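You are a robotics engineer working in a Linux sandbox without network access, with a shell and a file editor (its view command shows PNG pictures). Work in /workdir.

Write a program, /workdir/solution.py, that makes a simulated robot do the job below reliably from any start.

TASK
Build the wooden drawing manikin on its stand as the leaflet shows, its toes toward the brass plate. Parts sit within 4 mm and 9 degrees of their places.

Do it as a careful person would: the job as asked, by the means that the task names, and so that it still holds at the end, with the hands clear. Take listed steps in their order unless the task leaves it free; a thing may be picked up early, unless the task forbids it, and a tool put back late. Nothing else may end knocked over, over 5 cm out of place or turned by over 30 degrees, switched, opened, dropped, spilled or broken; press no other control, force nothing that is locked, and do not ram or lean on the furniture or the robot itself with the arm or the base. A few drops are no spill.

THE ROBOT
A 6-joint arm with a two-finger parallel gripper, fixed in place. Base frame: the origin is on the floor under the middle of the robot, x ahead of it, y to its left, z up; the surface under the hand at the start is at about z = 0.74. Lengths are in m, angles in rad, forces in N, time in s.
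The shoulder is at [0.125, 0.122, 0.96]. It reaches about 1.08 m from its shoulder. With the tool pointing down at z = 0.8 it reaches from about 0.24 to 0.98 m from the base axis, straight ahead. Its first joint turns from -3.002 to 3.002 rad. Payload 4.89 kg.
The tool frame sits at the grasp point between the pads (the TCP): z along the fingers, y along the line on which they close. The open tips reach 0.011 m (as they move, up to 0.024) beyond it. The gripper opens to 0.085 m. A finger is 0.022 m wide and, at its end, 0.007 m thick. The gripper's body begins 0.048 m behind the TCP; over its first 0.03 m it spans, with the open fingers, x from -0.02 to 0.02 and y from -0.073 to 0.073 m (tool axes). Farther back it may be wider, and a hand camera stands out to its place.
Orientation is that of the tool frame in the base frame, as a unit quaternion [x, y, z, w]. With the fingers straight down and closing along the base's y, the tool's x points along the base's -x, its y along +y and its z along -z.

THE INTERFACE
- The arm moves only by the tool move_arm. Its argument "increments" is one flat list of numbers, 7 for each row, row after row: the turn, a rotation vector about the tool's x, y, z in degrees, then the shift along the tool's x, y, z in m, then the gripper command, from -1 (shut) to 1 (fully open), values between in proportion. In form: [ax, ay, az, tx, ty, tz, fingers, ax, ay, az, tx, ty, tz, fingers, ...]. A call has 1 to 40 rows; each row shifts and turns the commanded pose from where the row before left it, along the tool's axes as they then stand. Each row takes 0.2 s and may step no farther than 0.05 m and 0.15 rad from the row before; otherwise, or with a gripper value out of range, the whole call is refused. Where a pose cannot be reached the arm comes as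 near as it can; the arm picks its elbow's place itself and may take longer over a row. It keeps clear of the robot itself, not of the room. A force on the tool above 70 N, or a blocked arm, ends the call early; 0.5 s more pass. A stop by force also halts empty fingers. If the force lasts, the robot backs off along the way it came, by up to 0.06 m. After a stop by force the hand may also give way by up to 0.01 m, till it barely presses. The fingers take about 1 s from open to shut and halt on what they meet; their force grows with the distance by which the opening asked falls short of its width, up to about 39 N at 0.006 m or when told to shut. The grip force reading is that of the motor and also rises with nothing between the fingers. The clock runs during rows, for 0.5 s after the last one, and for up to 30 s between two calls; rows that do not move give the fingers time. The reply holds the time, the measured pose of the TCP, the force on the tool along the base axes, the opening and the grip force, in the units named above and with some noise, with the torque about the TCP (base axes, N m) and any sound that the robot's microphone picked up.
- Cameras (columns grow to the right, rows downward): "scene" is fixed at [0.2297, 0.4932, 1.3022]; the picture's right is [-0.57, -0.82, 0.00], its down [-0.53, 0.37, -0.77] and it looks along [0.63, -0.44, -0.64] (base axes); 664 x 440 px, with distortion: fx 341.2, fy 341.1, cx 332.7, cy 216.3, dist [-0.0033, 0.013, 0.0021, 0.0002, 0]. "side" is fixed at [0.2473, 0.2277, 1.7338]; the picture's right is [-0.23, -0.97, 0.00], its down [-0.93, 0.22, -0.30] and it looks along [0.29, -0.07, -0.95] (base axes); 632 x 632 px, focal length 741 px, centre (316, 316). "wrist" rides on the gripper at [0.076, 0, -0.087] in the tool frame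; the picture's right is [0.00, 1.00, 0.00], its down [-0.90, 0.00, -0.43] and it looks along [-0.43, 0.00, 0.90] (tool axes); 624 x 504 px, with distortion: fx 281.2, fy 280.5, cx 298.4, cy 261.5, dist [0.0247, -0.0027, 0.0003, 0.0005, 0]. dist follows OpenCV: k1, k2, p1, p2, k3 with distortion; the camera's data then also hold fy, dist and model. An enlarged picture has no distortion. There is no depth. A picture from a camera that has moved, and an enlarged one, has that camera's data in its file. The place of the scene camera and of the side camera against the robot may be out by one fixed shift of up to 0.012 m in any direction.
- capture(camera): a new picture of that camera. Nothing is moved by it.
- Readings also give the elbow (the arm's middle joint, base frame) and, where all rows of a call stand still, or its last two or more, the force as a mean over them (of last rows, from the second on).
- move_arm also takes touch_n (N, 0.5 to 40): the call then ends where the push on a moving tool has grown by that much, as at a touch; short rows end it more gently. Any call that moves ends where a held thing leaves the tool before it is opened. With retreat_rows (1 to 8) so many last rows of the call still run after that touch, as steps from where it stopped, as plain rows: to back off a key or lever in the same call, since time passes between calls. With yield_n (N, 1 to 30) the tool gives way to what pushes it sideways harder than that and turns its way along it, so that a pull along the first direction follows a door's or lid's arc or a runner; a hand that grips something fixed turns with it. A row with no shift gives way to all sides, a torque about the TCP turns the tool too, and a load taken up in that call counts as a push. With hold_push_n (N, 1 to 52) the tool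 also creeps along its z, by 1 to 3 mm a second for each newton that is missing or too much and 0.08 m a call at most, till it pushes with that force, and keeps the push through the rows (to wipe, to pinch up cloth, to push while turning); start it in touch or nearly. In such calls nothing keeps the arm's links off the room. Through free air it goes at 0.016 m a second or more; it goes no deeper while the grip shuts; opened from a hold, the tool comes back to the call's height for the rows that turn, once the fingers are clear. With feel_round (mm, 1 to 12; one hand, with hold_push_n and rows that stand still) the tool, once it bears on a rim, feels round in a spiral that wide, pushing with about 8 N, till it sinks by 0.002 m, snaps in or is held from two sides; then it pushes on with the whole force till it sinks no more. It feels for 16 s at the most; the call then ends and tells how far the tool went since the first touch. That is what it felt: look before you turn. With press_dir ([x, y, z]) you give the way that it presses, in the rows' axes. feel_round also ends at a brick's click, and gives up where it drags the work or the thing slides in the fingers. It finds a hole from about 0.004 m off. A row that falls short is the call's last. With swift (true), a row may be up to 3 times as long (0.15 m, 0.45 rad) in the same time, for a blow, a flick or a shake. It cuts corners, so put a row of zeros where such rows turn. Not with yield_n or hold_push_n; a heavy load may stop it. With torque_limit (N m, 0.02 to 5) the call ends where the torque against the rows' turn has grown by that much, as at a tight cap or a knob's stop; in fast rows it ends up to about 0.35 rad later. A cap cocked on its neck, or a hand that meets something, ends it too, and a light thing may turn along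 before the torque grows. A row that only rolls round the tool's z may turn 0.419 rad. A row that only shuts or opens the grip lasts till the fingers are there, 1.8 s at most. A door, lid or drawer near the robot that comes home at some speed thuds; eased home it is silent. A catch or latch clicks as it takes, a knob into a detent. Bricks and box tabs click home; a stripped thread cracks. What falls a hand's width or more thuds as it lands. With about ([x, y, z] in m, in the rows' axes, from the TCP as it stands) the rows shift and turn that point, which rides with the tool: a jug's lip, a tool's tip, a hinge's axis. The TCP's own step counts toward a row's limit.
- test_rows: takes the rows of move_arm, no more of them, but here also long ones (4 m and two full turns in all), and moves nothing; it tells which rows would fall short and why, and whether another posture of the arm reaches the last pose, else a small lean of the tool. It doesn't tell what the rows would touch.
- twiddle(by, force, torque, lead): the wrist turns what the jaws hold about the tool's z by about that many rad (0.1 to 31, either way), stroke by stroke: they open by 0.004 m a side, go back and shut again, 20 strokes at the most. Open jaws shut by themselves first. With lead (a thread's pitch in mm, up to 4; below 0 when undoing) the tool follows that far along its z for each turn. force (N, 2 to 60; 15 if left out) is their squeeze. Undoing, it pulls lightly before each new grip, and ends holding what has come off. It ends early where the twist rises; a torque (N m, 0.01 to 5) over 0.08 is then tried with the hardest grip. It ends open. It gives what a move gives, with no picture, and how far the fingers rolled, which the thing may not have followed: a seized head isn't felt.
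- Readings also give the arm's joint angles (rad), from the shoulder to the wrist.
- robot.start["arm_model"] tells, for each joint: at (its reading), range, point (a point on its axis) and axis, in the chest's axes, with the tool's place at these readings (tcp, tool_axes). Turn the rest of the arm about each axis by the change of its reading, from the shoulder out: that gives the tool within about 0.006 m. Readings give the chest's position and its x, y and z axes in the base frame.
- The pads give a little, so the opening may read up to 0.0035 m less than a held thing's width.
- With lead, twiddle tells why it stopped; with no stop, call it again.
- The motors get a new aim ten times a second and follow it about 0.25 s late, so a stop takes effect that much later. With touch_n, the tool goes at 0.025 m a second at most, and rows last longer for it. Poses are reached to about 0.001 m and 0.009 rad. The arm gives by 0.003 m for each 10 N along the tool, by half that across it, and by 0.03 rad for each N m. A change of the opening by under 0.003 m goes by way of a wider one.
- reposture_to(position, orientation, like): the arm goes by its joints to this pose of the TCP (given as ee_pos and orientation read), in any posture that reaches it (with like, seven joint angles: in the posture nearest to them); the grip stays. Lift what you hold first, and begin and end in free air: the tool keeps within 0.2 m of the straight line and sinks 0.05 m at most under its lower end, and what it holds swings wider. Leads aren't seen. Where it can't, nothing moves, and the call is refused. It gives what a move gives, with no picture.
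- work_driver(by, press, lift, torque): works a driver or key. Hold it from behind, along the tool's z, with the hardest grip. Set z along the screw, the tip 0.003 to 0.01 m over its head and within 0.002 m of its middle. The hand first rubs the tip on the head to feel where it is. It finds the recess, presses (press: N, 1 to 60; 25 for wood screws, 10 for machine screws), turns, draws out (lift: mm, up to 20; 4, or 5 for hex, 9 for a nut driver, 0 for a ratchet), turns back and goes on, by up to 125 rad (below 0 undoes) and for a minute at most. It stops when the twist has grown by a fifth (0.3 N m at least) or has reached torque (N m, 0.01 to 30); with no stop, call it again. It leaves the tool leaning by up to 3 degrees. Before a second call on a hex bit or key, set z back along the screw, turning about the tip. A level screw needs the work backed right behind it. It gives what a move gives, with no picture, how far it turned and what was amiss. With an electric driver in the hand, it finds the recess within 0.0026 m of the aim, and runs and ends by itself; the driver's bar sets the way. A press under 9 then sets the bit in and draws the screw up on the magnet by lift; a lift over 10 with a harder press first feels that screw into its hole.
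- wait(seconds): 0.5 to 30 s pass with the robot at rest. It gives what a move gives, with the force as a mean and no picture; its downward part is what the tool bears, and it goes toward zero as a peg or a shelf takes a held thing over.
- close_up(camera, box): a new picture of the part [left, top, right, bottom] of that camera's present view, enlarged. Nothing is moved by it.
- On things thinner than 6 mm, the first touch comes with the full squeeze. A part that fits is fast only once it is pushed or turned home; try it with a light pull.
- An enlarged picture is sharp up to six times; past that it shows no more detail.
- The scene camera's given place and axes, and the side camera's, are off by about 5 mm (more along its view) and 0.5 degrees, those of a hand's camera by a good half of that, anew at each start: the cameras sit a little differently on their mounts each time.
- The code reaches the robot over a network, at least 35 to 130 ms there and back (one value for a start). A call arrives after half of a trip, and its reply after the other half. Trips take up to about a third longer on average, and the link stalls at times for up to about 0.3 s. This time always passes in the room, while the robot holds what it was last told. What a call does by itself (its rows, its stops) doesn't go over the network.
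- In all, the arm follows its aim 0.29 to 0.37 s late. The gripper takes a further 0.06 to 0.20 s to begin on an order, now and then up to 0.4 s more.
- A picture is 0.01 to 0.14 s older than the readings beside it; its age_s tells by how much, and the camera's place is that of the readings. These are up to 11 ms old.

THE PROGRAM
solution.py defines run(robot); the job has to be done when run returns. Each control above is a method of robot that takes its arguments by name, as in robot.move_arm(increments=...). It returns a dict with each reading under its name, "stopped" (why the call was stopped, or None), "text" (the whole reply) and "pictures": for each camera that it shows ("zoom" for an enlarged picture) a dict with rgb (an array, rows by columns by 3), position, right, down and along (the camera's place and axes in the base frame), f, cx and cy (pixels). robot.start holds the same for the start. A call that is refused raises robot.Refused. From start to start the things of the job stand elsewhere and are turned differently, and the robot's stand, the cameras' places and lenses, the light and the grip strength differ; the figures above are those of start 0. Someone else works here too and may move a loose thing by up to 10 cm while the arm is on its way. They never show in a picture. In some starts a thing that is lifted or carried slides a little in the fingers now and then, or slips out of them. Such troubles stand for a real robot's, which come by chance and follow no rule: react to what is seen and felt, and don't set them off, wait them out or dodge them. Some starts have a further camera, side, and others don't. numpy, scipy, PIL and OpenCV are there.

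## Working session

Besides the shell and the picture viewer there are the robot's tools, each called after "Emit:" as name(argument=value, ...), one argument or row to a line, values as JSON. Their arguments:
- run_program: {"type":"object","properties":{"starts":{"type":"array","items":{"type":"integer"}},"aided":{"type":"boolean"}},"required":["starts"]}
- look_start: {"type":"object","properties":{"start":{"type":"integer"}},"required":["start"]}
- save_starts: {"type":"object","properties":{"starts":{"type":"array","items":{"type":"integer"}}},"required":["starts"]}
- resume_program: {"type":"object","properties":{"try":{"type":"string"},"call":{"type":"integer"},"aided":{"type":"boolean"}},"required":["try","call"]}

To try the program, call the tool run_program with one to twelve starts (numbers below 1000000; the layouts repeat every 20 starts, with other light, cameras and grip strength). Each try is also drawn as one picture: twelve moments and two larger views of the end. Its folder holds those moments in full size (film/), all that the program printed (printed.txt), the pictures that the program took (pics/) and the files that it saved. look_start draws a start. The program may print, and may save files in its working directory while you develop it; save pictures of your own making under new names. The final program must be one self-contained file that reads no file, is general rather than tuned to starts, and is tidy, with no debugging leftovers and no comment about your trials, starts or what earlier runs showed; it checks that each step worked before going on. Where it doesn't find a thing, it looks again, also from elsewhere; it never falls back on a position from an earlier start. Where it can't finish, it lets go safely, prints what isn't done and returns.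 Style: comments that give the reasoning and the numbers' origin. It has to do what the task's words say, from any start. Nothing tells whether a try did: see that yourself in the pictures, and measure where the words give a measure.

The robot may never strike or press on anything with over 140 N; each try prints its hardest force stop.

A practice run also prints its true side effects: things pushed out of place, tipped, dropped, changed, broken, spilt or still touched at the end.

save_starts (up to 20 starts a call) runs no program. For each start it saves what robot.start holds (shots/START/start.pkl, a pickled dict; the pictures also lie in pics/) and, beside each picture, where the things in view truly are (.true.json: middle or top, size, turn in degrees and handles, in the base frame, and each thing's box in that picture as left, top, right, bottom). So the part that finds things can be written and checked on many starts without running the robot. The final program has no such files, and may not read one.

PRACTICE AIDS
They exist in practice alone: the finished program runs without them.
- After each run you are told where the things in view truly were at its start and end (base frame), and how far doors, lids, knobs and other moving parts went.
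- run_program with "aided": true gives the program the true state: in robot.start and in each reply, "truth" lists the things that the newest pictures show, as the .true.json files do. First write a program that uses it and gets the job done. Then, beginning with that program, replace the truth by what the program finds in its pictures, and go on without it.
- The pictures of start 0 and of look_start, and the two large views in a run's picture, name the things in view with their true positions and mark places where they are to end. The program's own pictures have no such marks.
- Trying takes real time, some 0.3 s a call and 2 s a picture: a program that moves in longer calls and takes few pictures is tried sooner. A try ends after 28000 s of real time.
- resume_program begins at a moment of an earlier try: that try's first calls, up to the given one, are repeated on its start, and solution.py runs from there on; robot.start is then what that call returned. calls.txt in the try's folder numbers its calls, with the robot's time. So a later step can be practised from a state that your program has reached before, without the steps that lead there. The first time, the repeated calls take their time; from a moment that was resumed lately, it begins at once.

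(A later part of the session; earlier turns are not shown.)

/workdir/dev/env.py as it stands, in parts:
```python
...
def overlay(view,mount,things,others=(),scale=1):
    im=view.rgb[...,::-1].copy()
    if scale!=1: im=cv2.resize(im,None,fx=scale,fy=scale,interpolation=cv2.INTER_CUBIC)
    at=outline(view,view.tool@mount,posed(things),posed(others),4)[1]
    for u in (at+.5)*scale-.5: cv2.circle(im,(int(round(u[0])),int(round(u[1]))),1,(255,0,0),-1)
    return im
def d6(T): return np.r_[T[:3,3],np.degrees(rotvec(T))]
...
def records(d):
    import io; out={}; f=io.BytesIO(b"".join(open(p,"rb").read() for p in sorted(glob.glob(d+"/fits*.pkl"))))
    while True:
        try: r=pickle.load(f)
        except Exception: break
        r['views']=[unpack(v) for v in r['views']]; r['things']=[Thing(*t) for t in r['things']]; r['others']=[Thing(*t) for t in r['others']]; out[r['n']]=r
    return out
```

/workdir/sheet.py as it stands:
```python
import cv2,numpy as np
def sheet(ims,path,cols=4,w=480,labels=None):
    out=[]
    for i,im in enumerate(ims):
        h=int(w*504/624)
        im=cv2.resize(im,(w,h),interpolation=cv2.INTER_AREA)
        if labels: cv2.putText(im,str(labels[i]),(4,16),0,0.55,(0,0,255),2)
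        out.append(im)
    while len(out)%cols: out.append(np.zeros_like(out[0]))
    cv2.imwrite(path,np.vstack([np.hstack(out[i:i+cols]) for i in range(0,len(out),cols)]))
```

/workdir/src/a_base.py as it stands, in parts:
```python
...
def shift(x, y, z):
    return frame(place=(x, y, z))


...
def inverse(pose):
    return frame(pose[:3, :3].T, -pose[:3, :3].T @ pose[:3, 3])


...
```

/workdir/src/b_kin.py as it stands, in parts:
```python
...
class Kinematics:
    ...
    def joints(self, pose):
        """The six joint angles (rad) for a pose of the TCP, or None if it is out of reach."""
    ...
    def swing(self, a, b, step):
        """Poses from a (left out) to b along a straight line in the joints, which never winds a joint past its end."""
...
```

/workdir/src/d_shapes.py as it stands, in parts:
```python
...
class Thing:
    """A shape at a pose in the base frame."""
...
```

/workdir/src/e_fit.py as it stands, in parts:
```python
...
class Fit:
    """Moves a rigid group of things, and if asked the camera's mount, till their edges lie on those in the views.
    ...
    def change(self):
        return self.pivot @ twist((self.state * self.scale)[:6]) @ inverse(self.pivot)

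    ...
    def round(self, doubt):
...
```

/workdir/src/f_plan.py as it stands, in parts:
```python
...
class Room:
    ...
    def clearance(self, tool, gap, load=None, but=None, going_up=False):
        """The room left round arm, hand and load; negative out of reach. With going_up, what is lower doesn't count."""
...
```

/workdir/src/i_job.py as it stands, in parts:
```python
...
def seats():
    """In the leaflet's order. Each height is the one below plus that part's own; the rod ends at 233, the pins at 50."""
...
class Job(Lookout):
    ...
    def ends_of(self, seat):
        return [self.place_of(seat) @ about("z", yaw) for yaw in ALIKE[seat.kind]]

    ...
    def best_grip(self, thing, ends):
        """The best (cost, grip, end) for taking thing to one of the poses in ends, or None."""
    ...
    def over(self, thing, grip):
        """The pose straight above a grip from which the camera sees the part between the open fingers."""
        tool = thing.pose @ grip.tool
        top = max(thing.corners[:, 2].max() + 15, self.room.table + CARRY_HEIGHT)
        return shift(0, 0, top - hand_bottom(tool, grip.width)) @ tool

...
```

```bash
cd /workdir; cat src/i_job.py
```

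```text
# ---------------------------------------------------------------- the job

class Seat:
    """A part's place in the frame of the stand, or of the part in the seat parent.

    plunge is how far above that place the socket meets its peg, pin or rod.
    """

    def __init__(self, kind, x, z, plunge, yaw=0, parent=None):
        self.kind, self.plunge, self.parent = kind, plunge, parent
        self.pose = upright((x, 0, z), yaw)
        self.part = None


def seats():
    """In the leaflet's order. Each height is the one below plus that part's own; the rod ends at 233, the pins at 50."""
    legs = [Seat(kind, x, z, plunge) for kind, z, plunge in (("foot", 20, 30), ("shin", 40, 10), ("thigh", 98, 10))
            for x in (-16, 16)]
    chest = Seat("chest", 0, 204, 29)
    trunk = [Seat("pelvis", 0, 158, 75), Seat("waist ball", 0, 186, 47), chest, Seat("head", 0, 261.15, 10)]
    # The chest has some play on the rod and each arm on its shoulder, so these go by what carries them.
    arms = [Seat("upper arm", x, 34.07, 10, yaw, chest) for x, yaw in ((-42, 180), (42, 0))]
    return legs + trunk + arms + [Seat("forearm", 52, 14.57, 10, 0, arm) for arm in arms]


class Lost(Trouble):
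    """A part is not where it was thought to be."""

    def __init__(self, thing, text):
        super().__init__(f"the {thing.kind} {text}")
        self.thing = thing


SLACK = 9.0   # the fingers open this much wider than a part to go round it or to let it go
# A chamfer catches 1.6 mm of error. The camera is least sure along its own view, so that is tried first.
PROBES = [(0, 0), (1.6, 0), (-1.6, 0), (0, 1.5), (0, -1.5), (3, 0), (-3, 0),
          (1.6, 1.6), (-1.6, 1.6), (1.6, -1.6), (-1.6, -1.6)]


class Job(Lookout):
    def __init__(self, robot):
        super().__init__(robot)
        self.seats = seats()

    def place_of(self, seat):
        return (seat.parent.part if seat.parent else self.room.stand).pose @ seat.pose

    def ends_of(self, seat):
        return [self.place_of(seat) @ about("z", yaw) for yaw in ALIKE[seat.kind]]

    def free_spots(self, room_needed):
        """Places on the table with that much room round them, in among the things and so well inside its edges."""
        room = self.room
        spots = [a.middle * t + b.middle * (1 - t) for a, b in itertools.combinations(room.things, 2)
                 for t in (0.2, 0.35, 0.5, 0.65, 0.8)]
        cloud = np.vstack([moved(thing.pose, thing.shape.cloud[::5])[:, :2] for thing in room.things
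                           if not (self.load and thing is self.load.thing)])
        free = []
        for spot in sorted(spots, key=lambda spot: np.linalg.norm((spot - room.stand.middle)[:2])):
            if np.linalg.norm(cloud - spot[:2], axis=1).min() > room_needed \
                    and all(np.linalg.norm(other[:2] - spot[:2]) > 50 for other in free):
                free.append(np.r_[spot[:2], room.table])
        return free

    # ------------------------------------------------------------ choosing

    def room_cost(self, tool, width, thing):
        """The cost of having the open hand at tool, round thing; infinite where it can't be."""
        above = self.room.kin.joints(shift(0, 0, 70) @ tool)
        if above is None or lean_of(tool @ about("x", 180)) > 56:
            return np.inf
        # Near the end of its range the last joint would leave no room for correcting the turn.
        return crowding(self.room.clearance(tool, width + SLACK, but=thing, going_up=True)) \
            + 20 * max(0, abs(above[5]) - 2.6)

    def best_grip(self, thing, ends):
        """The best (cost, grip, end) for taking thing to one of the poses in ends, or None."""
        joints, known, best = self.room.kin.joints, {}, None

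        def cost_at(tool, width):
            key = (np.round(tool, 2) + 0.0).tobytes()
            if key not in known:
                known[key] = self.room_cost(tool, width, thing)
            return known[key]

        for grip in sorted(grips(thing), key=lambda grip: grip.cost):
            if best and grip.cost >= best[0]:
                break
            start = thing.pose @ grip.tool
            cost = grip.cost + cost_at(start, grip.width)
            if cost == np.inf or (best and cost >= best[0]):
                continue
            for end in ends:
                total = cost + cost_at(end @ grip.tool, grip.width)
                if total < np.inf:
                    total += np.abs(joints(end @ grip.tool) - joints(start)).max()
                    if best is None or total < best[0]:
                        best = total, grip, end
        return best

    def best_end(self, ends):
        """The one of ends to which the part, as it lies in the fingers, is best taken; or None."""
        load, joints = self.load, self.room.kin.joints
        costs = [self.room_cost(end @ inverse(load.grip), load.gap, load.thing) for end in ends]
        costs = [cost + 3 * np.abs(joints(end @ inverse(load.grip)) - joints(self.arm.aim)).max()
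                 if cost < np.inf else cost for cost, end in zip(costs, ends)]
        return ends[np.argmin(costs)] if min(costs, default=np.inf) < np.inf else None

    def resting_places(self, kind, rest, count=4):
        """Poses in which a part may be set down on the table."""
        return [upright(spot, yaw) @ rest for spot in self.free_spots(SHAPES[kind].radius + 25)[:count]
                for yaw in range(0, 360, 30)]

    def halfway(self, thing, seat):
        """For a part that no grip takes to its seat: a (cost, grip, end) that sets it down where one does."""
        for rest in sorted(rests(thing.kind), key=lean_of):
            places = self.resting_places(thing.kind, rest)
            if lean_of(rest) < 5:
                last = [grip for grip in sorted(grips(Thing(thing.kind, rest)), key=lambda grip: grip.cost)[:200]
                        if self.room_cost(self.place_of(seat) @ grip.tool, grip.width, thing) < 30][:4]
                places = [place for place in places
                          if any(self.room_cost(place @ grip.tool, grip.width, thing) < 10 for grip in last)]
            plan = self.best_grip(thing, places)
            if plan:
                return plan
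        return None

    # ------------------------------------------------------------ picking

    def over(self, thing, grip):
        """The pose straight above a grip from which the camera sees the part between the open fingers."""
        tool = thing.pose @ grip.tool
        top = max(thing.corners[:, 2].max() + 15, self.room.table + CARRY_HEIGHT)
        return shift(0, 0, top - hand_bottom(tool, grip.width)) @ tool

    def pick(self, thing, grip, lift=16):
        """Take hold of a part and lift it slowly off its peg, if it stands on one."""
        arm = self.arm
        self.travel(self.over(thing, grip))
        arm.fingers(grip.width + SLACK)
        view = self.zoom(thing.corners)
        fit = self.refit(thing, [view], 3)
        thing.pose = fit.change @ thing.pose
        if fit.match < 0.55:
            raise Lost(thing, "is not where it was")
        above, tool = self.over(thing, grip), thing.pose @ grip.tool
        arm.go(above)
        blocked = arm.feel(tool, 6)
        if not blocked:
            arm.fingers(0)
        if blocked or abs(arm.gap - grip.width) > 3:
            arm.fingers(grip.width + SLACK)
            arm.go(above)
            raise Lost(thing, "was not caught between the fingers")
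        # The pads centre the part between them and turn it square; along them it stays where it stood.
        x, _, z = (inverse(arm.pose) @ thing.pose @ grip.tool)[:3, 3]
        self.load = Load(thing, shift(x, 0, z) @ inverse(grip.tool), arm.gap)
        self.check_load()
        arm.go(shift(0, 0, lift) @ arm.aim, 4)

    def check_load(self):
        """See how the part lies in the fingers, and correct the grip if it has slid."""
        arm, load = self.arm, self.load
        thing, before = load.thing, load.grip if load.seen is None else load.seen
        if arm.gap < load.gap - 8:
            raise Lost(thing, "slipped out of the fingers")
        view = self.zoom(moved(arm.pose @ before, thing.shape.middle + (thing.shape.corners - thing.shape.middle) * 1.2))
        # Between the pads it can slide two ways and swing; about its own z only a round part can turn.
        x = unit(np.cross((0, 1, 0), before[:3, 2]))
        pivot = arm.pose @ frame(np.c_[x, (0, 1, 0), np.cross(x, (0, 1, 0))], (0, 0, 10))
        spin = 8 if thing.kind == "waist ball" else 1.5
        starts = [np.eye(4)] + [step for sign in (-1, 1) for step in
                                [shift(5 * sign, 0, 0), shift(0, 0, 5 * sign), about("y", 14 * sign)]
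                                + [about("z", 25 * sign)] * (spin > 5)]
        best = 0, None
        for start in starts:
            thing.pose = pivot @ start @ inverse(pivot) @ arm.pose @ before
            fit = self.fit([thing], [view], (3, 0.3, 3, 1, 6, spin), 3, pivot)
            score = fit.match * min(1, fit.points / 60) + 0.08 * (start is starts[0])
            if score > best[0]:
                best = score, inverse(arm.pose) @ fit.change @ thing.pose
        if best[0] > 0.55:
            # One close picture is up to 1.5 mm off along its view, but by the same each time: what counts is a change.
            seen = best[1]
            distance, angle = apart(before, seen)
            if load.seen is None:
                load.grip, load.seen = seen if distance > 2.2 or angle > 3 else load.grip, seen
            elif distance > 0.9 or angle > 2:
                load.grip, load.seen = seen @ inverse(before) @ load.grip, seen
        thing.pose = arm.pose @ load.grip
        return best[0] > 0.55

    # ------------------------------------------------------------ setting down

    def let_go(self, end):
        arm, load = self.arm, self.load
        arm.fingers(load.gap + SLACK)
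        self.load, load.thing.pose = None, end
        # Straight up, till the fingertips are past the part and the camera sees all of it.
        arm.go(shift(0, 0, max(35, load.thing.corners[:, 2].max() + 6 - hand_bottom(arm.aim, arm.gap))) @ arm.aim, 9)

    def set_down(self, end):
        """Put the part on the table, in the pose end."""
        arm, thing = self.arm, self.load.thing
        self.travel(shift(0, 0, 25) @ end @ inverse(self.load.grip))
        self.check_load()
        tool = end @ inverse(self.load.grip)
        arm.go(shift(0, 0, 20) @ tool)
        arm.feel(shift(0, 0, -4) @ tool, 3, 2)
        self.let_go(shift(*(arm.pose[:3, 3] - tool[:3, 3]) * (1, 1, 0)) @ end)
        fit = self.refit(thing, [self.zoom(thing.corners)], 3)
        thing.pose = fit.change @ thing.pose
        if fit.match < 0.55:
            raise Lost(thing, "did not stay where it was set down")

    def put_aside(self):
        """Put the part on the table in the most upright way that its grip allows."""
        kind = self.load.thing.kind
        for rest in sorted(rests(kind), key=lean_of):
            end = self.best_end(self.resting_places(kind, rest, 6))
            if end is not None:
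                return self.set_down(end)
        arm, thing = self.arm, self.load.thing
        lift = self.room.table - thing.corners[:, 2].min()
        spot = self.free_spots(30)[0]
        self.set_down(shift(*(spot - thing.middle)[:2], lift) @ thing.pose)

    # ------------------------------------------------------------ fitting a part

    def stand_has_moved(self):
        fit = self.fit(self.built, [self.arm.picture()], (3, 3, 0.05, 0, 0, 2), 3)
        distance, angle = apart(self.room.stand.pose, fit.change @ self.room.stand.pose)
        return fit.points > 40 and (fit.match < 0.4 or distance > 2.5 or angle > 2)

    def insert(self, end, plunge, probes):
        """Lower the part onto its seat, giving way to what the chamfers tell. Tells whether it got there."""
        arm, grip = self.arm, self.load.grip
        entry = shift(0, 0, plunge + 2.5) @ end @ inverse(grip)
        along, across = unit(entry[:3, 0] * [1, 1, 0]), unit(entry[:3, 1] * [1, 1, 0])

        def height():
            return (arm.pose @ grip)[2, 3] - end[2, 3]

        for a, b in probes:
            arm.feel(shift(*along * a + across * b) @ entry, 6)
            push = 3.5
            for _ in range(10):
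                arm.feel(shift(0, 0, end[2, 3] - (arm.aim @ grip)[2, 3] - 3) @ arm.aim, push, 2)
                if height() < 1.5:
                    return True
                arm.rest()
                sideways = arm.force * [1, 1, 0]
                if np.linalg.norm(sideways) > 0.7 + 0.15 * abs(arm.force[2]):
                    # The arm gives 0.15 mm for each newton; a little more gets it off the chamfer.
                    arm.send([shift(*unit(sideways) * min(0.35 + 0.15 * np.linalg.norm(sideways), 1)) @ arm.aim])
                elif push < 7:
                    push = 7
                else:
                    break
            if height() < 3.5:   # so far on, it drops home when let go
                return True
            arm.go(shift(0, 0, entry[2, 3] - arm.aim[2, 3]) @ arm.aim, 4)
        return False

    def hover(self, seat, end):
        """The pose over a seat for the last look; a leg passes the rod by under 2 mm, so it keeps 8 mm farther off."""
        out = (end[:3, 3] - self.room.stand.pose[:3, 3]) * (1, 1, 0)
        return shift(*out / 2 * (seat.parent is None) + (0, 0, seat.plunge + 15)) @ end @ inverse(self.load.grip)

    def place(self, seat):
        """Take the part in the fingers to its seat, and let go of it there."""
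        arm, thing = self.arm, self.load.thing
        for probes in (PROBES[:3], PROBES):
            for _ in range(3):
                end = self.best_end(self.ends_of(seat))
                if end is None:
                    raise Trouble(f"the {thing.kind} has slid too far in the fingers")
                goal = self.hover(seat, end)
                if apart(arm.aim, goal)[0] < 30 and apart(arm.aim, goal)[1] < 10:
                    arm.go(goal, 6)
                else:
                    self.travel(goal)
                if not self.check_load():
                    raise Trouble(f"it is not clear how the {thing.kind} lies in the fingers")
                if self.stand_has_moved():
                    self.find_stand_again()
                elif apart(self.hover(seat, end), goal)[0] < 3:
                    break
            if self.insert(end, seat.plunge, probes):
                self.let_go(end)
                return
        raise Trouble(f"the {thing.kind} does not go on")

    def check_seat(self, seat, thing):
        """See that the part just let go is home, and how it and what carries it are turned."""
        view = self.zoom(thing.corners)
        if seat.parent:
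            self.note_turn(seat.parent, self.arm.picture())
            thing.pose = min(self.ends_of(seat), key=lambda end: apart(end, thing.pose)[1])
        fit = self.fit([thing], [view], (0.5, 0.5, 2, 1, 1, 3), 3, thing.pose)
        found = fit.change @ thing.pose
        if fit.match < 0.5:
            raise Lost(thing, "did not stay on")
        if apart(found, thing.pose)[0] > 2.5 or lean_of(found) > 5:
            thing.pose = found
            raise Trouble(f"the {thing.kind} is not home")
        seat.part = thing
        self.built.append(thing)
        if seat.kind in ("chest", "upper arm"):
            self.note_turn(seat, view)

    def note_turn(self, seat, view):
        """Measure how a part is turned on its rod or tenon; what it carries turns with it."""
        riders = [other.part for other in self.seats if other.part and
                  seat in (other, other.parent, other.parent and other.parent.parent)]
        pose = seat.part.pose
        fit = self.fit(riders, [view], (0.5, 0.5, 0.2, 0.3, 0.3, 2.5), 2.5, pose)
        if fit.match > 0.5:
            change = pose @ about("z", yaw_of(inverse(pose) @ fit.change @ pose)) @ inverse(pose)
            for thing in riders:
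                thing.pose = change @ thing.pose

    # ------------------------------------------------------------ the whole of it

    def step(self, seat):
        """Get one part onto the seat, or at least to where it can be taken there."""
        parts = [thing for thing in self.loose if thing.kind == seat.kind]
        plans = [(plan, thing) for thing in parts if (plan := self.best_grip(thing, self.ends_of(seat)))]
        direct = bool(plans)
        plans = plans or [(plan, thing) for thing in parts if (plan := self.halfway(thing, seat))]
        if not plans:
            raise Trouble(f"there is no way to grip the {seat.kind}")
        (_, grip, end), thing = min(plans, key=lambda plan: plan[0][0])
        self.pick(thing, grip)
        if direct:
            self.place(seat)
            self.check_seat(seat, thing)
        else:
            self.set_down(end)

    def build(self):
        self.find_scene()
        self.calibrate()
        self.search()
        for seat in self.seats:
            while not seat.part:
                self.step(seat)
```

```bash
cd /workdir; cat dev/dbg.py dev/exp1.py dev/env.py dev/lg.sh dev/ov.py dev/sub.py; ls runs/012_start4 runs/012_start0 | head -60
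```

```text
import pickle,time,sys,traceback
np.set_printoptions(precision=2,suppress=True,linewidth=200)
LOG=open('log.txt','w',buffering=1); T0=time.time(); NP=[0]; NC=[0]; TRUE={}; LASTV=[None]; RECN=[0,None]
def log(*a): print(f'[{time.time()-T0:.0f} #{NC[0]}]',*a,file=LOG)
def rec(d):
    if RECN[1] is None or RECN[1].tell()>3e7: RECN[0]+=1; RECN[1]=open(f'fits{RECN[0]}.pkl','wb')
    pickle.dump(d,RECN[1]); RECN[1].flush()
def overlay(view,mount,things,others=(),scale=1):
    im=view.rgb[...,::-1].copy()
    at=outline(view,view.tool@mount,posed(things),posed(others),4)[1]
    for u in at: cv2.circle(im,(int(round(u[0])),int(round(u[1]))),1,(255,0,0),-1)
    return im
def save(name,im):
    NP[0]+=1; cv2.imwrite(f'ov_{NP[0]:03d}_{name.replace(" ","_")}.jpg',im,[1,80])
def d6(T): return np.r_[T[:3,3],np.degrees(rotvec(T))]
def packv(v): return dict(rgb=cv2.imencode('.jpg',v.rgb,[1,97,cv2.IMWRITE_JPEG_SAMPLING_FACTOR,cv2.IMWRITE_JPEG_SAMPLING_FACTOR_444])[1],f=v.f,cx=v.centre[0]+.5,cy=v.centre[1]+.5,tool=v.tool,gap=v.gap)
_fit=Lookout.fit; PEND=[]
def flush():
    if not PEND: return
    P=PEND[:]; PEND.clear(); self,who,f,th,oth,views,freedom,doubt,k,mount=max(P,key=lambda p:p[2].match*min(1,p[2].points/60))
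    now=[Thing(a,f.change@b) for a,b in th]; others=[Thing(*o) for o in oth]
    save(who+'_'+th[0][0],overlay(views[-1 if who=='identify' else 0],f.mount,now,others))
    log(f'fit{NP[0]}',who,th[0][0],d6(inverse(f.pivot)@f.change@f.pivot),'match %.2f'%f.match,f.points,*([d6(inverse(mount)@f.mount)] if k.get('mount_freedom') else []),*(['of',np.array([p[2].match for p in P])[:12]] if len(P)>1 else []))
    rec(dict(n=NP[0],who=who,things=P[0][3] if who=='check_load' else th,others=oth,views=[packv(v) for v in views],mount=mount,pivot=f.pivot,freedom=freedom,doubt=doubt,k=k))
def fit_dbg(self,things,views,freedom,doubt,pivot=None,**k):
    fr=sys._getframe(1); fr=fr.f_back if fr.f_code.co_name=='refit' else fr; who=fr.f_code.co_name
    if PEND and (PEND[0][5][0] is not views[0] or PEND[0][1]!=who): flush()
    f=_fit(self,things,views,freedom,doubt,pivot,**k)
    PEND.append((self,who,f,[(t.kind,t.pose) for t in things],[(t.kind,t.pose) for t in self.room.things if t not in things],views,freedom,doubt,k,self.arm.mount))
    if who not in('identify','check_load'): flush()
    return f
Lookout.fit=fit_dbg
KNOWN={'stopped','text','time_s','ee_pos','orientation','force','ft_torque','finger_gap','finger_force','joint angles','elbow','chest position','chest axes','pictures','truth','mean force',"joints allow a turn about the tool's z of"}
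class Spy:
    def __init__(s,r): s.r=r; s.start=r.start; s.Refused=r.Refused; s.job=None; s.end=None
    def __getattr__(s,n):
        def call(**k):
            flush(); r=getattr(s.r,n)(**k); NC[0]+=1; s.last=r
            if r.get('truth'): s.truth=r['truth']
            odd={a[:60]:str(b)[:80] for a,b in r.items() if a not in KNOWN and not a.startswith('stopped in row')}
            if 'ee_pos' in r:
                who=sys._getframe(1); names=[]
                while who and len(names)<5: names.append(who.f_code.co_name); who=who.f_back
                j=s.job; P=frame(Rotation.from_quat(r['orientation']).as_matrix(),np.array(r['ee_pos'])*1000)
                stop=r['stopped'] and ('TOUCH' if 'as much as' in r['stopped'] else 'STOP '+r['stopped'][:200])
                if 'insert' in names and s.end is not None and j.load:
                    Rz=s.job.room.stand.pose[:3,:3]
                    log('      ',names[1],Rz.T@((P@j.load.grip)[:3,3]-s.end[:3,3]),'F',Rz.T@r.get('mean force',r['force']),stop or '',odd or '')
                elif stop or odd or names[1]=='fingers': log('      ' if not(stop or odd) else '  !',*names[1:4],'gap',round(r['finger_gap']*1000,1),'F',r['force'],'z',r['ee_pos'][2],stop or '',odd or '')
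            return r
        return call
_init=Lookout.__init__
def init_dbg(self,robot):
    spy=Spy(robot); _init(self,spy); spy.job=self
Lookout.__init__=init_dbg
def wrap(cls,name,before=None,after=None):
    f=getattr(cls,name)
    def g(self,*a,**k):
        if before: before(self,*a,**k)
        try: r=f(self,*a,**k)
        except Trouble as e:
            flush()
            if not getattr(e,'logged',0): log('TROUBLE in',name,':',e); e.logged=1
            raise
        flush()
        if after: after(self,r,*a,**k)
        return r
    g.__code__=g.__code__.replace(co_name='_'); setattr(cls,name,g)
def state(self): return dict(things=[(t.kind,t.pose) for t in self.room.things],mount=self.arm.mount,cast=self.arm.cast,table=self.room.table,seats=[self.room.things.index(s.part) if s.part else None for s in self.seats],missing=self.missing,call=NC[0])
STATES=[]
def b_step(s,seat):
    STATES.append(state(s)); pickle.dump(STATES,open('states.pkl','wb')); log('=====',seat.kind)
def b_ins(s,end,*a): s.arm.robot.end=end; s.n0=NC[0]
wrap(Job,'insert',b_ins,lambda s,r,end,*a:log('insert ->',r,'calls',NC[0]-s.n0,s.room.stand.pose[:3,:3].T@((s.arm.pose@s.load.grip)[:3,3]-end[:3,3])))
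wrap(Job,'step',b_step)
wrap(Job,'pick',lambda s,t,g,*a:log('pick',t.kind,np.round(t.middle),'lean',round(lean_of(t.pose)),'grip cost',round(g.cost),'w',g.width,'pitch',round(lean_of(g.tool@about('x',180))),'site in tool',moved(inverse(g.tool),t.shape.mass_centre)))
def b_cl(s): s.g0=s.load.grip
def a_cl(s,r):
    if not r or s.load.grip is not s.g0: log('GRIP CHANGED' if r else 'GRIP UNCLEAR',d6(inverse(s.g0)@s.load.grip),'gap',round(s.arm.gap,1))
wrap(Job,'check_load',b_cl,a_cl)
def b_id(s,*a): s.n1=len(s.room.things)
wrap(Lookout,'identify',b_id,lambda s,r,v,p:log('identify',np.round(p[:2]),'->',*((s.room.things[-1].kind,np.round(s.room.things[-1].middle,1),round(yaw_of(s.room.things[-1].pose)),'lean',round(lean_of(s.room.things[-1].pose))) if len(s.room.things)>s.n1 else ['none'])))
wrap(Lookout,'scan',lambda s,spot,turn=0:log('scan',np.round(spot[:2]),turn,'missing',len(s.missing)))
wrap(Lookout,'forget',lambda s,t:log('FORGET',t.kind,np.round(t.middle)))
wrap(Lookout,'find_scene',None,lambda s,r:log('scene stand',s.room.stand.middle,round(yaw_of(s.room.stand.pose)),'leaflet',moved(s.room.leaflet.pose,(0,97,0))[:2],round(yaw_of(s.room.leaflet.pose)),'rack',s.room.rack and s.room.rack.middle,'cast',s.arm.cast))
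wrap(Lookout,'calibrate',None,lambda s,r:log('stand',s.room.stand.middle,round(yaw_of(s.room.stand.pose),1),'table',round(s.room.table,2)))
wrap(Job,'set_down',lambda s,e:log('SET DOWN',np.round(e[:3,3]),round(lean_of(e))))
wrap(Lookout,'find_stand_again',lambda s:log('FIND STAND AGAIN'))
def run(robot):
    try: Job(robot).build()
    except Trouble as e: print('trouble',e)
import glob,pickle,time,sys
sys.path.insert(0,'/workdir')
for f in sorted(glob.glob('/workdir/src/[a-y]_*.py')): exec(compile(open(f).read(),f,'exec'))
from sheet import sheet
np.set_printoptions(precision=2,suppress=True,linewidth=170)
def overlay(view,mount,things,others=(),scale=1):
    im=view.rgb[...,::-1].copy()
    if scale!=1: im=cv2.resize(im,None,fx=scale,fy=scale,interpolation=cv2.INTER_CUBIC)
    at=outline(view,view.tool@mount,posed(things),posed(others),4)[1]
    for u in (at+.5)*scale-.5: cv2.circle(im,(int(round(u[0])),int(round(u[1]))),1,(255,0,0),-1)
    return im
def d6(T): return np.r_[T[:3,3],np.degrees(rotvec(T))]
def unpack(v): return View(dict(v,rgb=cv2.imdecode(v['rgb'],1)),v['tool'],v['gap'])
def records(d):
    import io; out={}; f=io.BytesIO(b"".join(open(p,"rb").read() for p in sorted(glob.glob(d+"/fits*.pkl"))))
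    while True:
        try: r=pickle.load(f)
        except Exception: break
        r['views']=[unpack(v) for v in r['views']]; r['things']=[Thing(*t) for t in r['things']]; r['others']=[Thing(*t) for t in r['others']]; out[r['n']]=r
    return out
#!/bin/bash
# usage: lg.sh RUN [from-line-regex] ; coarse log
grep -v "^\[[0-9]* #[0-9]*\]        " $1/log.txt | sed -n "/${2:-.}/,\$p" | sed 's/  */ /g; s/\[ /[/g' | cut -c1-${3:-170}
import sys,glob,cv2,os
sys.path.insert(0,'/workdir')
from sheet import sheet
d=sys.argv[1]; fs=sorted(glob.glob(d+'/ov_*.jpg'))
sel=sys.argv[2] if len(sys.argv)>2 else ''
if sel and sel[0].isdigit():
    idx=[]
    for p in sel.split(','):
        a=p.split('-'); idx+=range(int(a[0]),int(a[-1])+1)
    fs=[f for f in fs if int(os.path.basename(f).split('_')[1]) in idx]
elif sel: fs=[f for f in fs if any(s in f for s in sel.split(','))]
cols=int(sys.argv[3]) if len(sys.argv)>3 else 4
sheet([cv2.imread(f) for f in fs],'/workdir/pics/a.png',cols,min(624,1600//cols),[os.path.basename(f)[3:-4] for f in fs])
def sub(path,a,b,n=1):
    s=open(path).read(); assert a in s,(path,a); open(path,'w').write(s.replace(a,b,n))
def between(path,a,b,new):
    s=open(path).read(); i=s.index(a); k=s.index(b,i) if b else len(s); open(path,'w').write(s[:i]+new+s[k:])
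runs/012_start0:
calls.txt
film
film.png
fits1.pkl
log.txt
ov_001_calibrate_stand.jpg
ov_002_scan_rack.jpg
ov_003_identify_shin.jpg
ov_004_identify_thigh.jpg
ov_005_identify_thigh.jpg
ov_006_identify_chest.jpg
ov_007_identify_forearm.jpg
ov_008_identify_forearm.jpg
ov_009_identify_shin.jpg
ov_010_identify_waist_ball.jpg
ov_011_identify_head.jpg
ov_012_identify_pelvis.jpg
ov_013_identify_upper_arm.jpg
ov_014_identify_foot.jpg
ov_015_identify_upper_arm.jpg
ov_016_identify_foot.jpg
ov_017_pick_foot.jpg
ov_018_check_load_foot.jpg
ov_019_check_load_foot.jpg
ov_020_stand_has_moved_stand.jpg
ov_021_find_stand_again_stand.jpg
ov_022_check_load_foot.jpg
ov_023_stand_has_moved_stand.jpg
ov_024_check_load_foot.jpg
ov_025_stand_has_moved_stand.jpg
ov_026_check_seat_foot.jpg
ov_027_pick_foot.jpg
ov_028_check_load_foot.jpg
ov_029_check_load_foot.jpg
ov_030_stand_has_moved_stand.jpg
ov_031_check_load_foot.jpg
ov_032_stand_has_moved_stand.jpg
ov_033_check_seat_foot.jpg
ov_034_pick_shin.jpg
ov_035_check_load_shin.jpg
ov_036_check_load_shin.jpg
ov_037_stand_has_moved_stand.jpg
ov_038_check_seat_shin.jpg
ov_039_pick_shin.jpg
ov_040_check_load_shin.jpg
ov_041_check_load_shin.jpg
ov_042_stand_has_moved_stand.jpg
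ov_043_check_seat_shin.jpg
ov_044_pick_thigh.jpg
ov_045_check_load_thigh.jpg
ov_046_check_load_thigh.jpg
ov_047_stand_has_moved_stand.jpg
ov_048_check_seat_thigh.jpg
ov_049_pick_thigh.jpg
ov_050_check_load_thigh.jpg
pics
printed.txt
solution.py
states.pkl
```

```bash
cd /workdir; tail -n 25 runs/012_start4/log.txt | cut -c1-200; echo ------; dev/lg.sh 012_start0 | tail -n 70 | cut -c1-200
```

```text
[92 #49] identify [467. 314.] -> thigh [461.8 313.8 786.7] 2 lean 0
[96 #51] fit7 identify thigh [ 0.2   0.22 -0.02  0.    0.   -5.  ] match 0.90 210 of [0.23 0.31 0.9 ]
[96 #51] identify [456. 251.] -> thigh [452.6 254.5 786.7] -5 lean 0
[100 #53] fit8 identify forearm [ 0.57 -0.97  0.    0.    0.   30.79] match 0.92 106 of [0.91 0.92 0.91]
[100 #53] identify [402. 387.] -> forearm [401.7 384.  784.2] 81 lean 0
[102 #55] fit9 identify forearm [0.4  0.2  0.   0.   0.   0.61] match 0.91 102
[102 #55] identify [393. 324.] -> forearm [392.7 324.6 784.2] 81 lean 0
[105 #57] fit10 identify shin [ 0.24  0.12 -0.02  0.    0.    2.18] match 0.95 109
[105 #57] identify [384. 261.] -> shin [383.2 265.2 785.7] 2 lean 0
[112 #59] fit11 identify foot [ 0.44  0.18 -0.03  0.    0.   -2.89] match 0.93 171 of [0.93 0.42 0.49 0.37 0.46 0.39 0.79 0.56]
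[112 #59] identify [375. 172.] -> foot [376.6 167.1 749.7] -73 lean 0
[115 #61] fit12 identify chest [ 0.71  0.99 -0.02  0.    0.   -3.09] match 0.90 319
[115 #61] identify [338.  21.] -> chest [339.5  25.9 773.2] 107 lean 0
[116 #61] scan [462.  76.] 0 missing 4
[129 #70] fit13 identify head [-0.2   0.19 -0.01  0.    0.    1.49] match 0.97 114 of [0.97 0.59]
[129 #70] identify [582. -97.] -> head [582.7 -98.5 759.7] 11 lean 0
[133 #72] fit14 identify upper arm [ 0.13  0.41  0.01  0.    0.   -4.96] match 0.85 199 of [0.85 0.59 0.5  0.49 0.56]
[133 #72] identify [ 509. -154.] -> upper arm [ 512.6 -163.8  752. ] -125 lean 0
[137 #74] fit15 identify upper arm [0.04 0.01 0.01 0.   0.   0.61] match 0.90 196 of [0.9  0.53 0.52]
[137 #74] identify [410. -73.] -> upper arm [410.1 -81.1 752. ] -89 lean 0
[141 #76] fit16 identify pelvis [ 0.28 -0.05 -0.01  0.    0.   -0.97] match 0.96 215 of [0.96 0.5  0.41 0.39 0.39]
[141 #76] identify [ 324. -128.] -> pelvis [ 323.  -134.3  753.7] 129 lean 0
[141 #76] ===== foot
[142 #76] pick foot [377. 167. 750.] lean 0 grip cost 14 w 46.7 pitch 30 site in tool [ 6.9   2.31 17.95]
[144 #76] TROUBLE in pick : there is no clear way
------grep: 012_start0/log.txt: No such file or directory
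```

```bash
cd /workdir; dev/lg.sh runs/012_start0 | cut -c1-170 | tail -n 80; echo; dev/lg.sh runs/012_start4 | head -n 12
```

```text
[103 #51] identify [567. 420.] -> forearm [568.2 418.5 785.9] 74 lean 0
[106 #53] fit9 identify shin [0.93 -0.96 0. 0. 0. 0.47] match 0.85 109 of [0.85 0.3 0.31 0.37 0.32]
[106 #53] identify [551. 358.] -> shin [551.7 360.8 787.4] 0 lean 0
[106 #53] identify [426. 140.] -> none
[106 #53] scan [476. 111.] 0 missing 7
[126 #66] fit10 identify waist ball [-0.21 -1.05 -1.45 3.57 18.62 -1.83] match 0.91 94 of [0.88 0.87 0.63 0.88 0.64 0.67 0.63 0.79 0.77 0.55 0.91 0.55]
[126 #66] identify [619. -54.] -> waist ball [624.3 -59.3 750.4] 112 lean 0
[131 #68] fit11 identify head [-0.67 0.12 -0.02 0. 0. 0.86] match 1.00 113
[131 #68] identify [551. -0.] -> head [550.7 -0.4 761.4] 11 lean 0
[135 #70] fit12 identify pelvis [-0.76 0.64 -0. 0. 0. 2.88] match 0.96 213 of [0.96 0.37 0.32 0.44 0.44]
[135 #70] identify [519. -196.] -> pelvis [522.3 -204.6 755.4] 153 lean 0
[140 #72] fit13 identify upper arm [-0.74 0.29 -0.03 0. 0. 3.84] match 0.92 199 of [0.92 0.36 0.46 0.44]
[140 #72] identify [488. -59.] -> upper arm [489.7 -67.5 753.7] -86 lean 0
[144 #74] fit14 identify foot [-0.89 -0.07 -0.03 0. 0. 1.54] match 0.85 170 of [0.85 0.68 0.49]
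[144 #74] identify [430. 47.] -> foot [430.2 44. 751.4] 52 lean 0
[144 #74] identify [424. 138.] -> none
[149 #76] fit15 identify upper arm [-0.85 -0.57 -0.03 0. 0. 3.14] match 0.82 197 of [0.82 0.57 0.4 0.52]
[149 #76] identify [353. -79.] -> upper arm [349.2 -88.6 753.7] -107 lean 0
[154 #78] fit16 identify foot [-0.79 -0.82 -0.08 0. 0. 5.62] match 0.90 196 of [0.9 0.47 0.46 0.51 0.54 0.47 0.48]
[154 #78] identify [327. 56.] -> foot [323.3 52.8 751.4] 56 lean 0
[154 #78] ===== foot
[155 #78] pick foot [430. 44. 751.] lean 0 grip cost 13 w 46.7 pitch 30 site in tool [6.9 2.31 17.95]
[160 #81] fit17 pick foot [-1.18 -0.23 -0.02 0. 0. -0.63] match 0.84 303
[169 #85] fit18 check_load foot [-1.82 1.3 -0.58 0.34 1.84 1.37] match 0.93 192 of [0.92 0.92 0.92 0.92 0.93 0.92 0.92]
[169 #85] GRIP CHANGED [2.38 1.36 -0.59 0.08 1.94 0.79] gap 46.8
[197 #89] fit19 check_load foot [3.09 0.3 0.43 -0.09 -0.59 -0.42] match 0.97 203 of [0.96 0.97 0.97 0.97 0.97 0.97 0.97]
[197 #89] GRIP CHANGED [-1.58 0.34 0.35 -0.04 -0.61 -0.3 ] gap 46.8
[199 #90] fit20 stand_has_moved stand [6.28 -1.73 0.01 0. 0. -3.64] match 0.70 202
[199 #90] FIND STAND AGAIN
[270 #107] fit21 find_stand_again stand [-0.77 0.82 -0.01 0. 0. 1.18] match 0.73 3475
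[298 #110] fit22 check_load foot [-0.02 0.08 -0.12 -0.08 0.09 -0.15] match 1.00 201 of [1. 1. 1. 1. 1. 1. 1.]
[301 #111] fit23 stand_has_moved stand [2.09 -0.65 0. 0. 0. -1.04] match 0.77 206
[335 #129] insert -> False calls 18 [1.41 0.02 32.02]
[339 #131] fit24 check_load foot [-0.01 0.06 -0.09 0. 0.08 -0.22] match 1.00 201 of [1. 1. 1. 1. 1. 1. 1.]
[342 #132] fit25 stand_has_moved stand [2.21 -0.53 0. 0. 0. -1. ] match 0.77 215
[389 #155] insert -> True calls 23 [0.68 1.7 0.18]
[394 #158] fit26 check_seat foot [0.11 1.44 -0.21 -0.49 3.37 -0.78] match 0.81 257
[394 #158] ===== foot
[394 #158] pick foot [323. 53. 751.] lean 0 grip cost 13 w 46.7 pitch 30 site in tool [6.9 -2.31 17.95]
[401 #161] fit27 pick foot [2.34 -0.71 -0.02 0. 0. 0.6 ] match 0.73 302
[410 #165] fit28 check_load foot [-2.36 0.96 -0.23 0.5 3.31 1.5 ] match 0.84 208 of [0.82 0.84 0.83 0.84 0.84 0.83 0.84]
[410 #165] GRIP CHANGED [-1.73 -1.1 -0.34 -0.29 -3.27 0.97] gap 46.8
[437 #169] fit29 check_load foot [-1.5 0.44 5.13 -0.13 -1.57 0.14] match 0.98 175 of [0.98 0.97 0.98 0.97 0.98 0.4 0.97]
[437 #169] GRIP CHANGED [0.86 -0.4 0.17 0.19 1.6 0.07] gap 46.8
[440 #170] fit30 stand_has_moved stand [-1.5 0.41 0. 0. 0. 1.25] match 0.68 232
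[525 #203] insert -> False calls 33 [-1.39 0.58 33.03]
[530 #205] fit31 check_load foot [5.06 0.09 -0.05 -0.05 1.44 -0.18] match 0.97 186 of [0.97 0.97 0.97 0.96 0.97 0.97 0.97]
[532 #206] fit32 stand_has_moved stand [-1.58 -0.56 0. 0. 0. 0.72] match 0.73 239
[589 #228] insert -> True calls 22 [0.87 -1.25 0.03]
[594 #231] fit33 check_seat foot [1.78 -1.41 -0.28 -0.36 -0.73 0.08] match 0.89 115
[594 #231] ===== shin
[602 #231] pick shin [652. 458. 787.] lean 0 grip cost 13 w 19.6 pitch 30 site in tool [5.67 -0. 15.82]
[616 #234] fit34 pick shin [0.35 -0.37 0. 0. 0. -0.25] match 0.99 190
[624 #238] fit35 check_load shin [0.12 1.27 0.76 0.02 14.65 -1.94] match 0.96 101 of [0.94 0.93 0.62 0.96 0.95 0.58 0.94]
[636 #241] fit36 check_load shin [4.97 0.15 -0.06 0.06 0.23 -1.15] match 0.86 94 of [0.84 0.86 0.54 0.84 0.83 0.59 0.73]
[638 #242] fit37 stand_has_moved stand [1.67 -0.97 0. 0. 0. -0.93] match 0.88 220
[644 #244] insert -> True calls 2 [0.29 0.6 -0.19]
[649 #247] fit38 check_seat shin [0.96 1.47 0.47 0.1 0.18 -0.66] match 0.97 143
[649 #247] ===== shin
[653 #247] pick shin [552. 361. 787.] lean 0 grip cost 13 w 19.6 pitch 30 site in tool [5.67 -0. 15.82]
[666 #251] fit39 pick shin [-0.63 -1.74 0. 0. 0. 0.85] match 0.98 191
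[673 #255] fit40 check_load shin [0.31 1.31 0.83 -0.49 14.65 -0.76] match 0.95 99 of [0.95 0.94 0.42 0.95 0.95 0.66 0.95]
[689 #258] fit41 check_load shin [5.05 0.24 -0.13 0.14 0.33 -0.75] match 0.95 91 of [0.91 0.95 0.92 0.93 0.95 0.48 0.83]
[691 #259] fit42 stand_has_moved stand [-1.94 -0.87 0. 0. 0. 0.65] match 0.74 216
[707 #266] insert -> True calls 7 [1.56 -0.07 -0.4 ]
[713 #269] fit43 check_seat shin [-0.26 -1.34 -0.39 0.01 -0.27 0.46] match 0.98 101
[713 #269] ===== thigh
[719 #269] pick thigh [635. 400. 788.] lean 0 grip cost 13 w 24.7 pitch 30 site in tool [2. -0. 9.47]
[731 #272] fit44 pick thigh [0.48 0.22 -0.01 0. 0. -0.18] match 0.94 248
[739 #276] fit45 check_load thigh [0.41 1.15 0.5 -0.82 15.28 -0.87] match 0.80 116 of [0.53 0.52 0.54 0.8 0.54 0.56 0.5 ]
[748 #279] fit46 check_load thigh [-0.08 0.3 -0.06 0.23 -14.31 0.06] match 0.75 112 of [0.73 0.73 0.74 0.74 0.72 0.73 0.75]
[751 #280] fit47 stand_has_moved stand [1.68 -0.43 0. 0. 0. -1. ] match 0.96 223
[756 #282] insert -> True calls 2 [0.04 0.92 -0.1 ]
[761 #285] fit48 check_seat thigh [0.96 1.25 0.22 0.09 0.19 -0.29] match 0.95 219
[761 #285] ===== thigh
[765 #285] pick thigh [619. 342. 788.] lean 0 grip cost 13 w 24.7 pitch 30 site in tool [2. 0. 9.47]
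[775 #288] fit49 pick thigh [-1.69 -0.8 -0.01 0. 0. -0.94] match 0.92 248
[782 #292] fit50 check_load thigh [-0.27 1.13 -4.43 -0.66 -0.11 -1.04] match 0.72 100 of [0.65 0.66 0.65 0.64 0.64 0.72 0.65]
[782 #292] GRIP CHANGED [-0.88 0.15 1.02 6.41 -0.52 -1.43] gap 23.0
[785 #293] TROUBLE in step : the thigh has slid too far in the fingers

[19 #13] scene stand [500.36 91.75 856.5 ] 9 leaflet [760.37 -162.75] -95 rack [421.09 318.87 746. ] cast [1.02 1.01 0.97]
[50 #28] fit1 calibrate stand [-0.26 0.53 -0.31 0. 0. 0.29] match 0.86 3976 [1.85 0.68 11.08 0.08 -0.11 0.34]
[50 #28] stand [505.5 92.95 856.19] 9.3 table 739.69
[50 #28] scan [421. 319.] 0 missing 14
[58 #31] fit2 scan rack [5.35 0.52 0. 0. 0. -0.72] match 1.00 228
[76 #43] fit3 identify waist ball [0.96 -1.01 -1.01 1.95 11.44 -10.04] match 0.91 100 of [0.68 0.88 0.7 0.86 0.69 0.83 0.62 0.71 0.86 0.71 0.64 0.62]
[76 #43] identify [612. 57.] -> waist ball [620.9 48.6 748.7] 104 lean 0
[84 #45] fit4 identify foot [0.35 -0.05 -0.01 0. 0. -2.81] match 0.93 164 of [0.93 0.45 0.5 0.43 0.51 0.37 0.54 0.44 0.29]
[84 #45] identify [576. 379.] -> foot [584.9 380.9 749.7] 47 lean 0
[88 #47] fit5 identify shin [-0.33 -0.34 0. 0. 0. -0.49] match 0.93 116 of [0.34 0.32 0.93]
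[88 #47] identify [477. 376.] -> shin [471. 373.2 785.7] 0 lean 0
[92 #49] fit6 identify thigh [-0.09 -0.1 -0. 0. 0. 1.57] match 0.92 191 of [0.31 0.38 0.92]
```

View /workdir/runs/012_start4/film.png

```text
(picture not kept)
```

```bash
cd /workdir; dev/lg.sh runs/012_start0 | head -n 20; cat runs/012_start0/printed.txt | tail -n 30 | cut -c1-400; dev/lg.sh runs/012_start13 | head -n 4
```

```text
[22 #13] scene stand [499.45 170.43 856.5 ] -90 leaflet [784.6 -45.23] -93 rack [602.88 410.48 746. ] cast [1.07 1. 0.93]
[55 #28] fit1 calibrate stand [-1.07 -1.9 1.42 0. 0. -1.67] match 0.71 3156 [0.67 -0.38 -0.49 0.06 0.1 -0.2 ]
[55 #28] stand [466.15 131.84 857.92] -88.7 table 741.42
[55 #28] scan [603. 410.] 0 missing 14
[62 #31] fit2 scan rack [-1.91 -0.31 0. 0. 0. -0.28] match 1.00 231
[76 #41] fit3 identify shin [-0.16 -0.13 0. 0. 0. -1.19] match 0.88 115 of [0.36 0.42 0.88 0.29 0.25 0.25 0.25 0.21 0.51 0.41 0.43 0.39]
[76 #41] identify [657. 461.] -> shin [651.5 458.5 787.4] -1 lean 0
[83 #43] fit4 identify thigh [-0.02 -0.12 0.01 0. 0. -1.28] match 0.93 193 of [0.41 0.44 0.93 0.34 0.32 0.31 0.3 0.3 0.32 0.39 0.33 0.31]
[83 #43] identify [640. 400.] -> thigh [635.4 400.4 788.4] -1 lean 0
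[91 #45] fit5 identify thigh [0.5 -0.48 -0.01 0. 0. 4.35] match 0.92 193 of [0.32 0.37 0.92 0.3 0.33 0.28 0.36 0.3 0.31 0.4 0.31 0.32]
[91 #45] identify [622. 338.] -> thigh [619.2 341.8 788.4] 14 lean 0
[96 #47] fit6 identify chest [0.69 -0.82 -0.03 0. 0. 4.5 ] match 0.89 295
[96 #47] identify [617. 95.] -> chest [617.2 98.7 775. ] 105 lean 0
[100 #49] fit7 identify forearm [1.15 -1.88 0.03 0. 0. 35.87] match 0.90 97 of [0.89 0.89 0.9 ]
[100 #49] identify [584. 480.] -> forearm [584.5 476.5 786. ] 74 lean 0
[103 #51] fit8 identify forearm [0.89 -1.16 0.01 0. 0. -2.53] match 0.74 89
[103 #51] identify [567. 420.] -> forearm [568.2 418.5 785.9] 74 lean 0
[106 #53] fit9 identify shin [0.93 -0.96 0. 0. 0. 0.47] match 0.85 109 of [0.85 0.3 0.31 0.37 0.32]
[106 #53] identify [551. 358.] -> shin [551.7 360.8 787.4] 0 lean 0
[106 #53] identify [426. 140.] -> none
trouble the thigh has slid too far in the fingers
[32 #17] scene stand [470.4 -448.07 856.5 ] 57 leaflet [517.6 -774.2] -134 rack [702.02 -261.55 746. ] cast [0.98 1.02 1.01]
[61 #32] fit1 calibrate stand [-0.1 -0.68 -0.16 0. 0. 0.68] match 0.83 3782 [0.86 -0.96 2.83 -0.03 -0.2 0.05]
[61 #32] stand [471.63 -450.77 856.34] 57.7 table 739.84
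[61 #32] scan [702. -262.] 0 missing 14
```

```bash
cd /workdir; cat > dev/t6.py <<'E'
exec(open('/workdir/dev/env.py').read())
d=sys.argv[1]
st=pickle.load(open(d+'/states.pkl','rb'))[-1]
start=pickle.load(open('/workdir/shots/4/start.pkl','rb'))
class R: pass
r=R(); r.start=start
j=Job(r); room=j.room
room.things=[Thing(*t) for t in st['things']]; room.table=st['table']; j.arm.mount=st['mount']
room.stand,room.leaflet,room.rack=[next(t for t in room.things if t.kind==k) for k in('stand','leaflet','rack')]
j.built=[room.stand]
seat=j.seats[0]
rec=records(d); last=rec[max(rec)]['views'][-1].tool
for t in j.loose:
    if t.kind=='foot':
        p=j.best_grip(t,j.ends_of(seat)); print(t.middle,p and p[0])
        if p:
            g=j.over(t,p[1]); print(d6(g),room.clearance(g,85),room.clearance(g,55),room.kin.joints(g),room.kin.joints(last),room.clearance(last,85))
            for dz in range(0,400,40): print(dz,room.clearance(shift(0,0,dz)@g,85),room.clearance(shift(0,0,dz)@last,85))
            print([round(room.clearance(p,85)) for p in room.kin.swing(last,shift(0,0,200)@g,45)])
E
python3 dev/t6.py runs/012_start4
```

```text
[584.91 380.9  749.68] None
[376.65 167.13 749.66] 46.39408330834819
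[375.77 170.   843.94  91.5  123.91 -24.52] 30.0 30.0 [0.45 0.12 2.41 2.44 2.09 1.75] [-1.45 -0.74  2.51  1.67  1.28 -1.9 ] 30.0
0 30.0 30.0
40 30.0 30.0
80 30.0 30.0
120 30.0 30.0
160 30.0 30.0
200 30.0 30.0
240 30.0 30.0
280 30.0 30.0
320 30.0 30.0
360 30.0 30.0
[-1, -1, -1, -1, -1, -1, -1, -1, -1, 30, 30, 30, 30, 30, 30, 30, 30]
```

```bash
cd /workdir; cat > dev/t7.py <<'E'
exec(open('/workdir/dev/env.py').read())
rec=records(sys.argv[1]); ims=[]
for n in map(int,sys.argv[2].split(',')):
    r=rec[n]
    f=Fit(r['things'],r['others'],r['views'],r['mount'],r['pivot'],r['freedom'],r['doubt'],**r['k'])
    now=[Thing(t.kind,f.change@t.pose) for t in r['things']]
    print(n,d6(now[0].pose),f.match,d6(inverse(r['mount'])@f.mount))
    for v in r['views']:
        g=Fit(now,r['others'],[v],f.mount,now[0].pose,(6,6,.01,0,0,6),6)
        h=Fit(now,r['others'],[v],f.mount,now[0].pose,(.01,.01,.01,0,0,.01),.2)
        print('  ',d6(inverse(now[0].pose)@g.change@now[0].pose),'%.2f %.2f'%(g.match,h.match),g.points)
        ims.append(overlay(v,f.mount,now,r['others']))
sheet(ims,'/workdir/pics/a.png',5,320,[str(i) for i in range(len(ims))])
E
python3 dev/t7.py runs/012_start0 1,21; grep -i "stand" runs/012_start0/calls.txt | head -3; ls runs/012_start0 | grep -v ov_
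```

```text
1 [472.16 131.98 741.38   0.     0.   -88.54] 0.7054097584787806 [ 0.66 -0.39 -0.46  0.06  0.1  -0.19]
   [-0.38 -0.54 -0.    0.    0.    2.59] 0.78 0.59 319
   [-0.22 -0.49 -0.    0.    0.    1.95] 0.83 0.82 175
   [-0.75 -0.47  0.    0.    0.    2.42] 0.86 0.72 415
   [-0.85 -0.49  0.    0.    0.    2.68] 0.88 0.80 159
   [-0.21  0.19  0.    0.    0.   -1.  ] 0.94 0.85 464
   [-0.28  0.32  0.    0.    0.   -0.6 ] 0.91 0.88 297
   [-0.31  0.7   0.    0.    0.   -1.07] 0.92 0.87 387
   [-0.18  0.75  0.    0.    0.   -1.11] 0.89 0.87 238
   [ 2.37  3.3  -0.    0.    0.   -2.46] 0.61 0.16 452
   [ 2.5   3.24 -0.    0.    0.   -2.57] 0.83 0.46 251
21 [476.21 131.19 741.42  -0.    -0.   -91.83] 0.7322946374930542 [0. 0. 0. 0. 0. 0.]
   [-0.    1.78 -0.    0.    0.   -0.31] 0.76 0.21 476
   [ 0.13  1.75 -0.    0.    0.   -0.86] 0.90 0.67 166
   [-0.44  1.58  0.    0.    0.    0.17] 0.89 0.26 456
   [-0.68  1.7   0.    0.    0.    0.61] 0.89 0.62 155
   [-0.79 -1.5  -0.    0.    0.    0.19] 0.81 0.27 544
   [-0.95 -1.23 -0.    0.    0.    0.12] 0.85 0.76 255
   [-0.2  -1.28  0.    0.    0.   -0.02] 0.93 0.44 486
   [-0.15 -1.21  0.    0.    0.   -0.22] 0.95 0.87 168
   [2.57 0.53 0.   0.   0.   0.12] 0.77 0.27 533
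   [ 2.   -0.26 -0.    0.    0.    0.59] 0.79 0.59 242
calls.txt
film
film.png
fits1.pkl
log.txt
pics
printed.txt
solution.py
states.pkl
```

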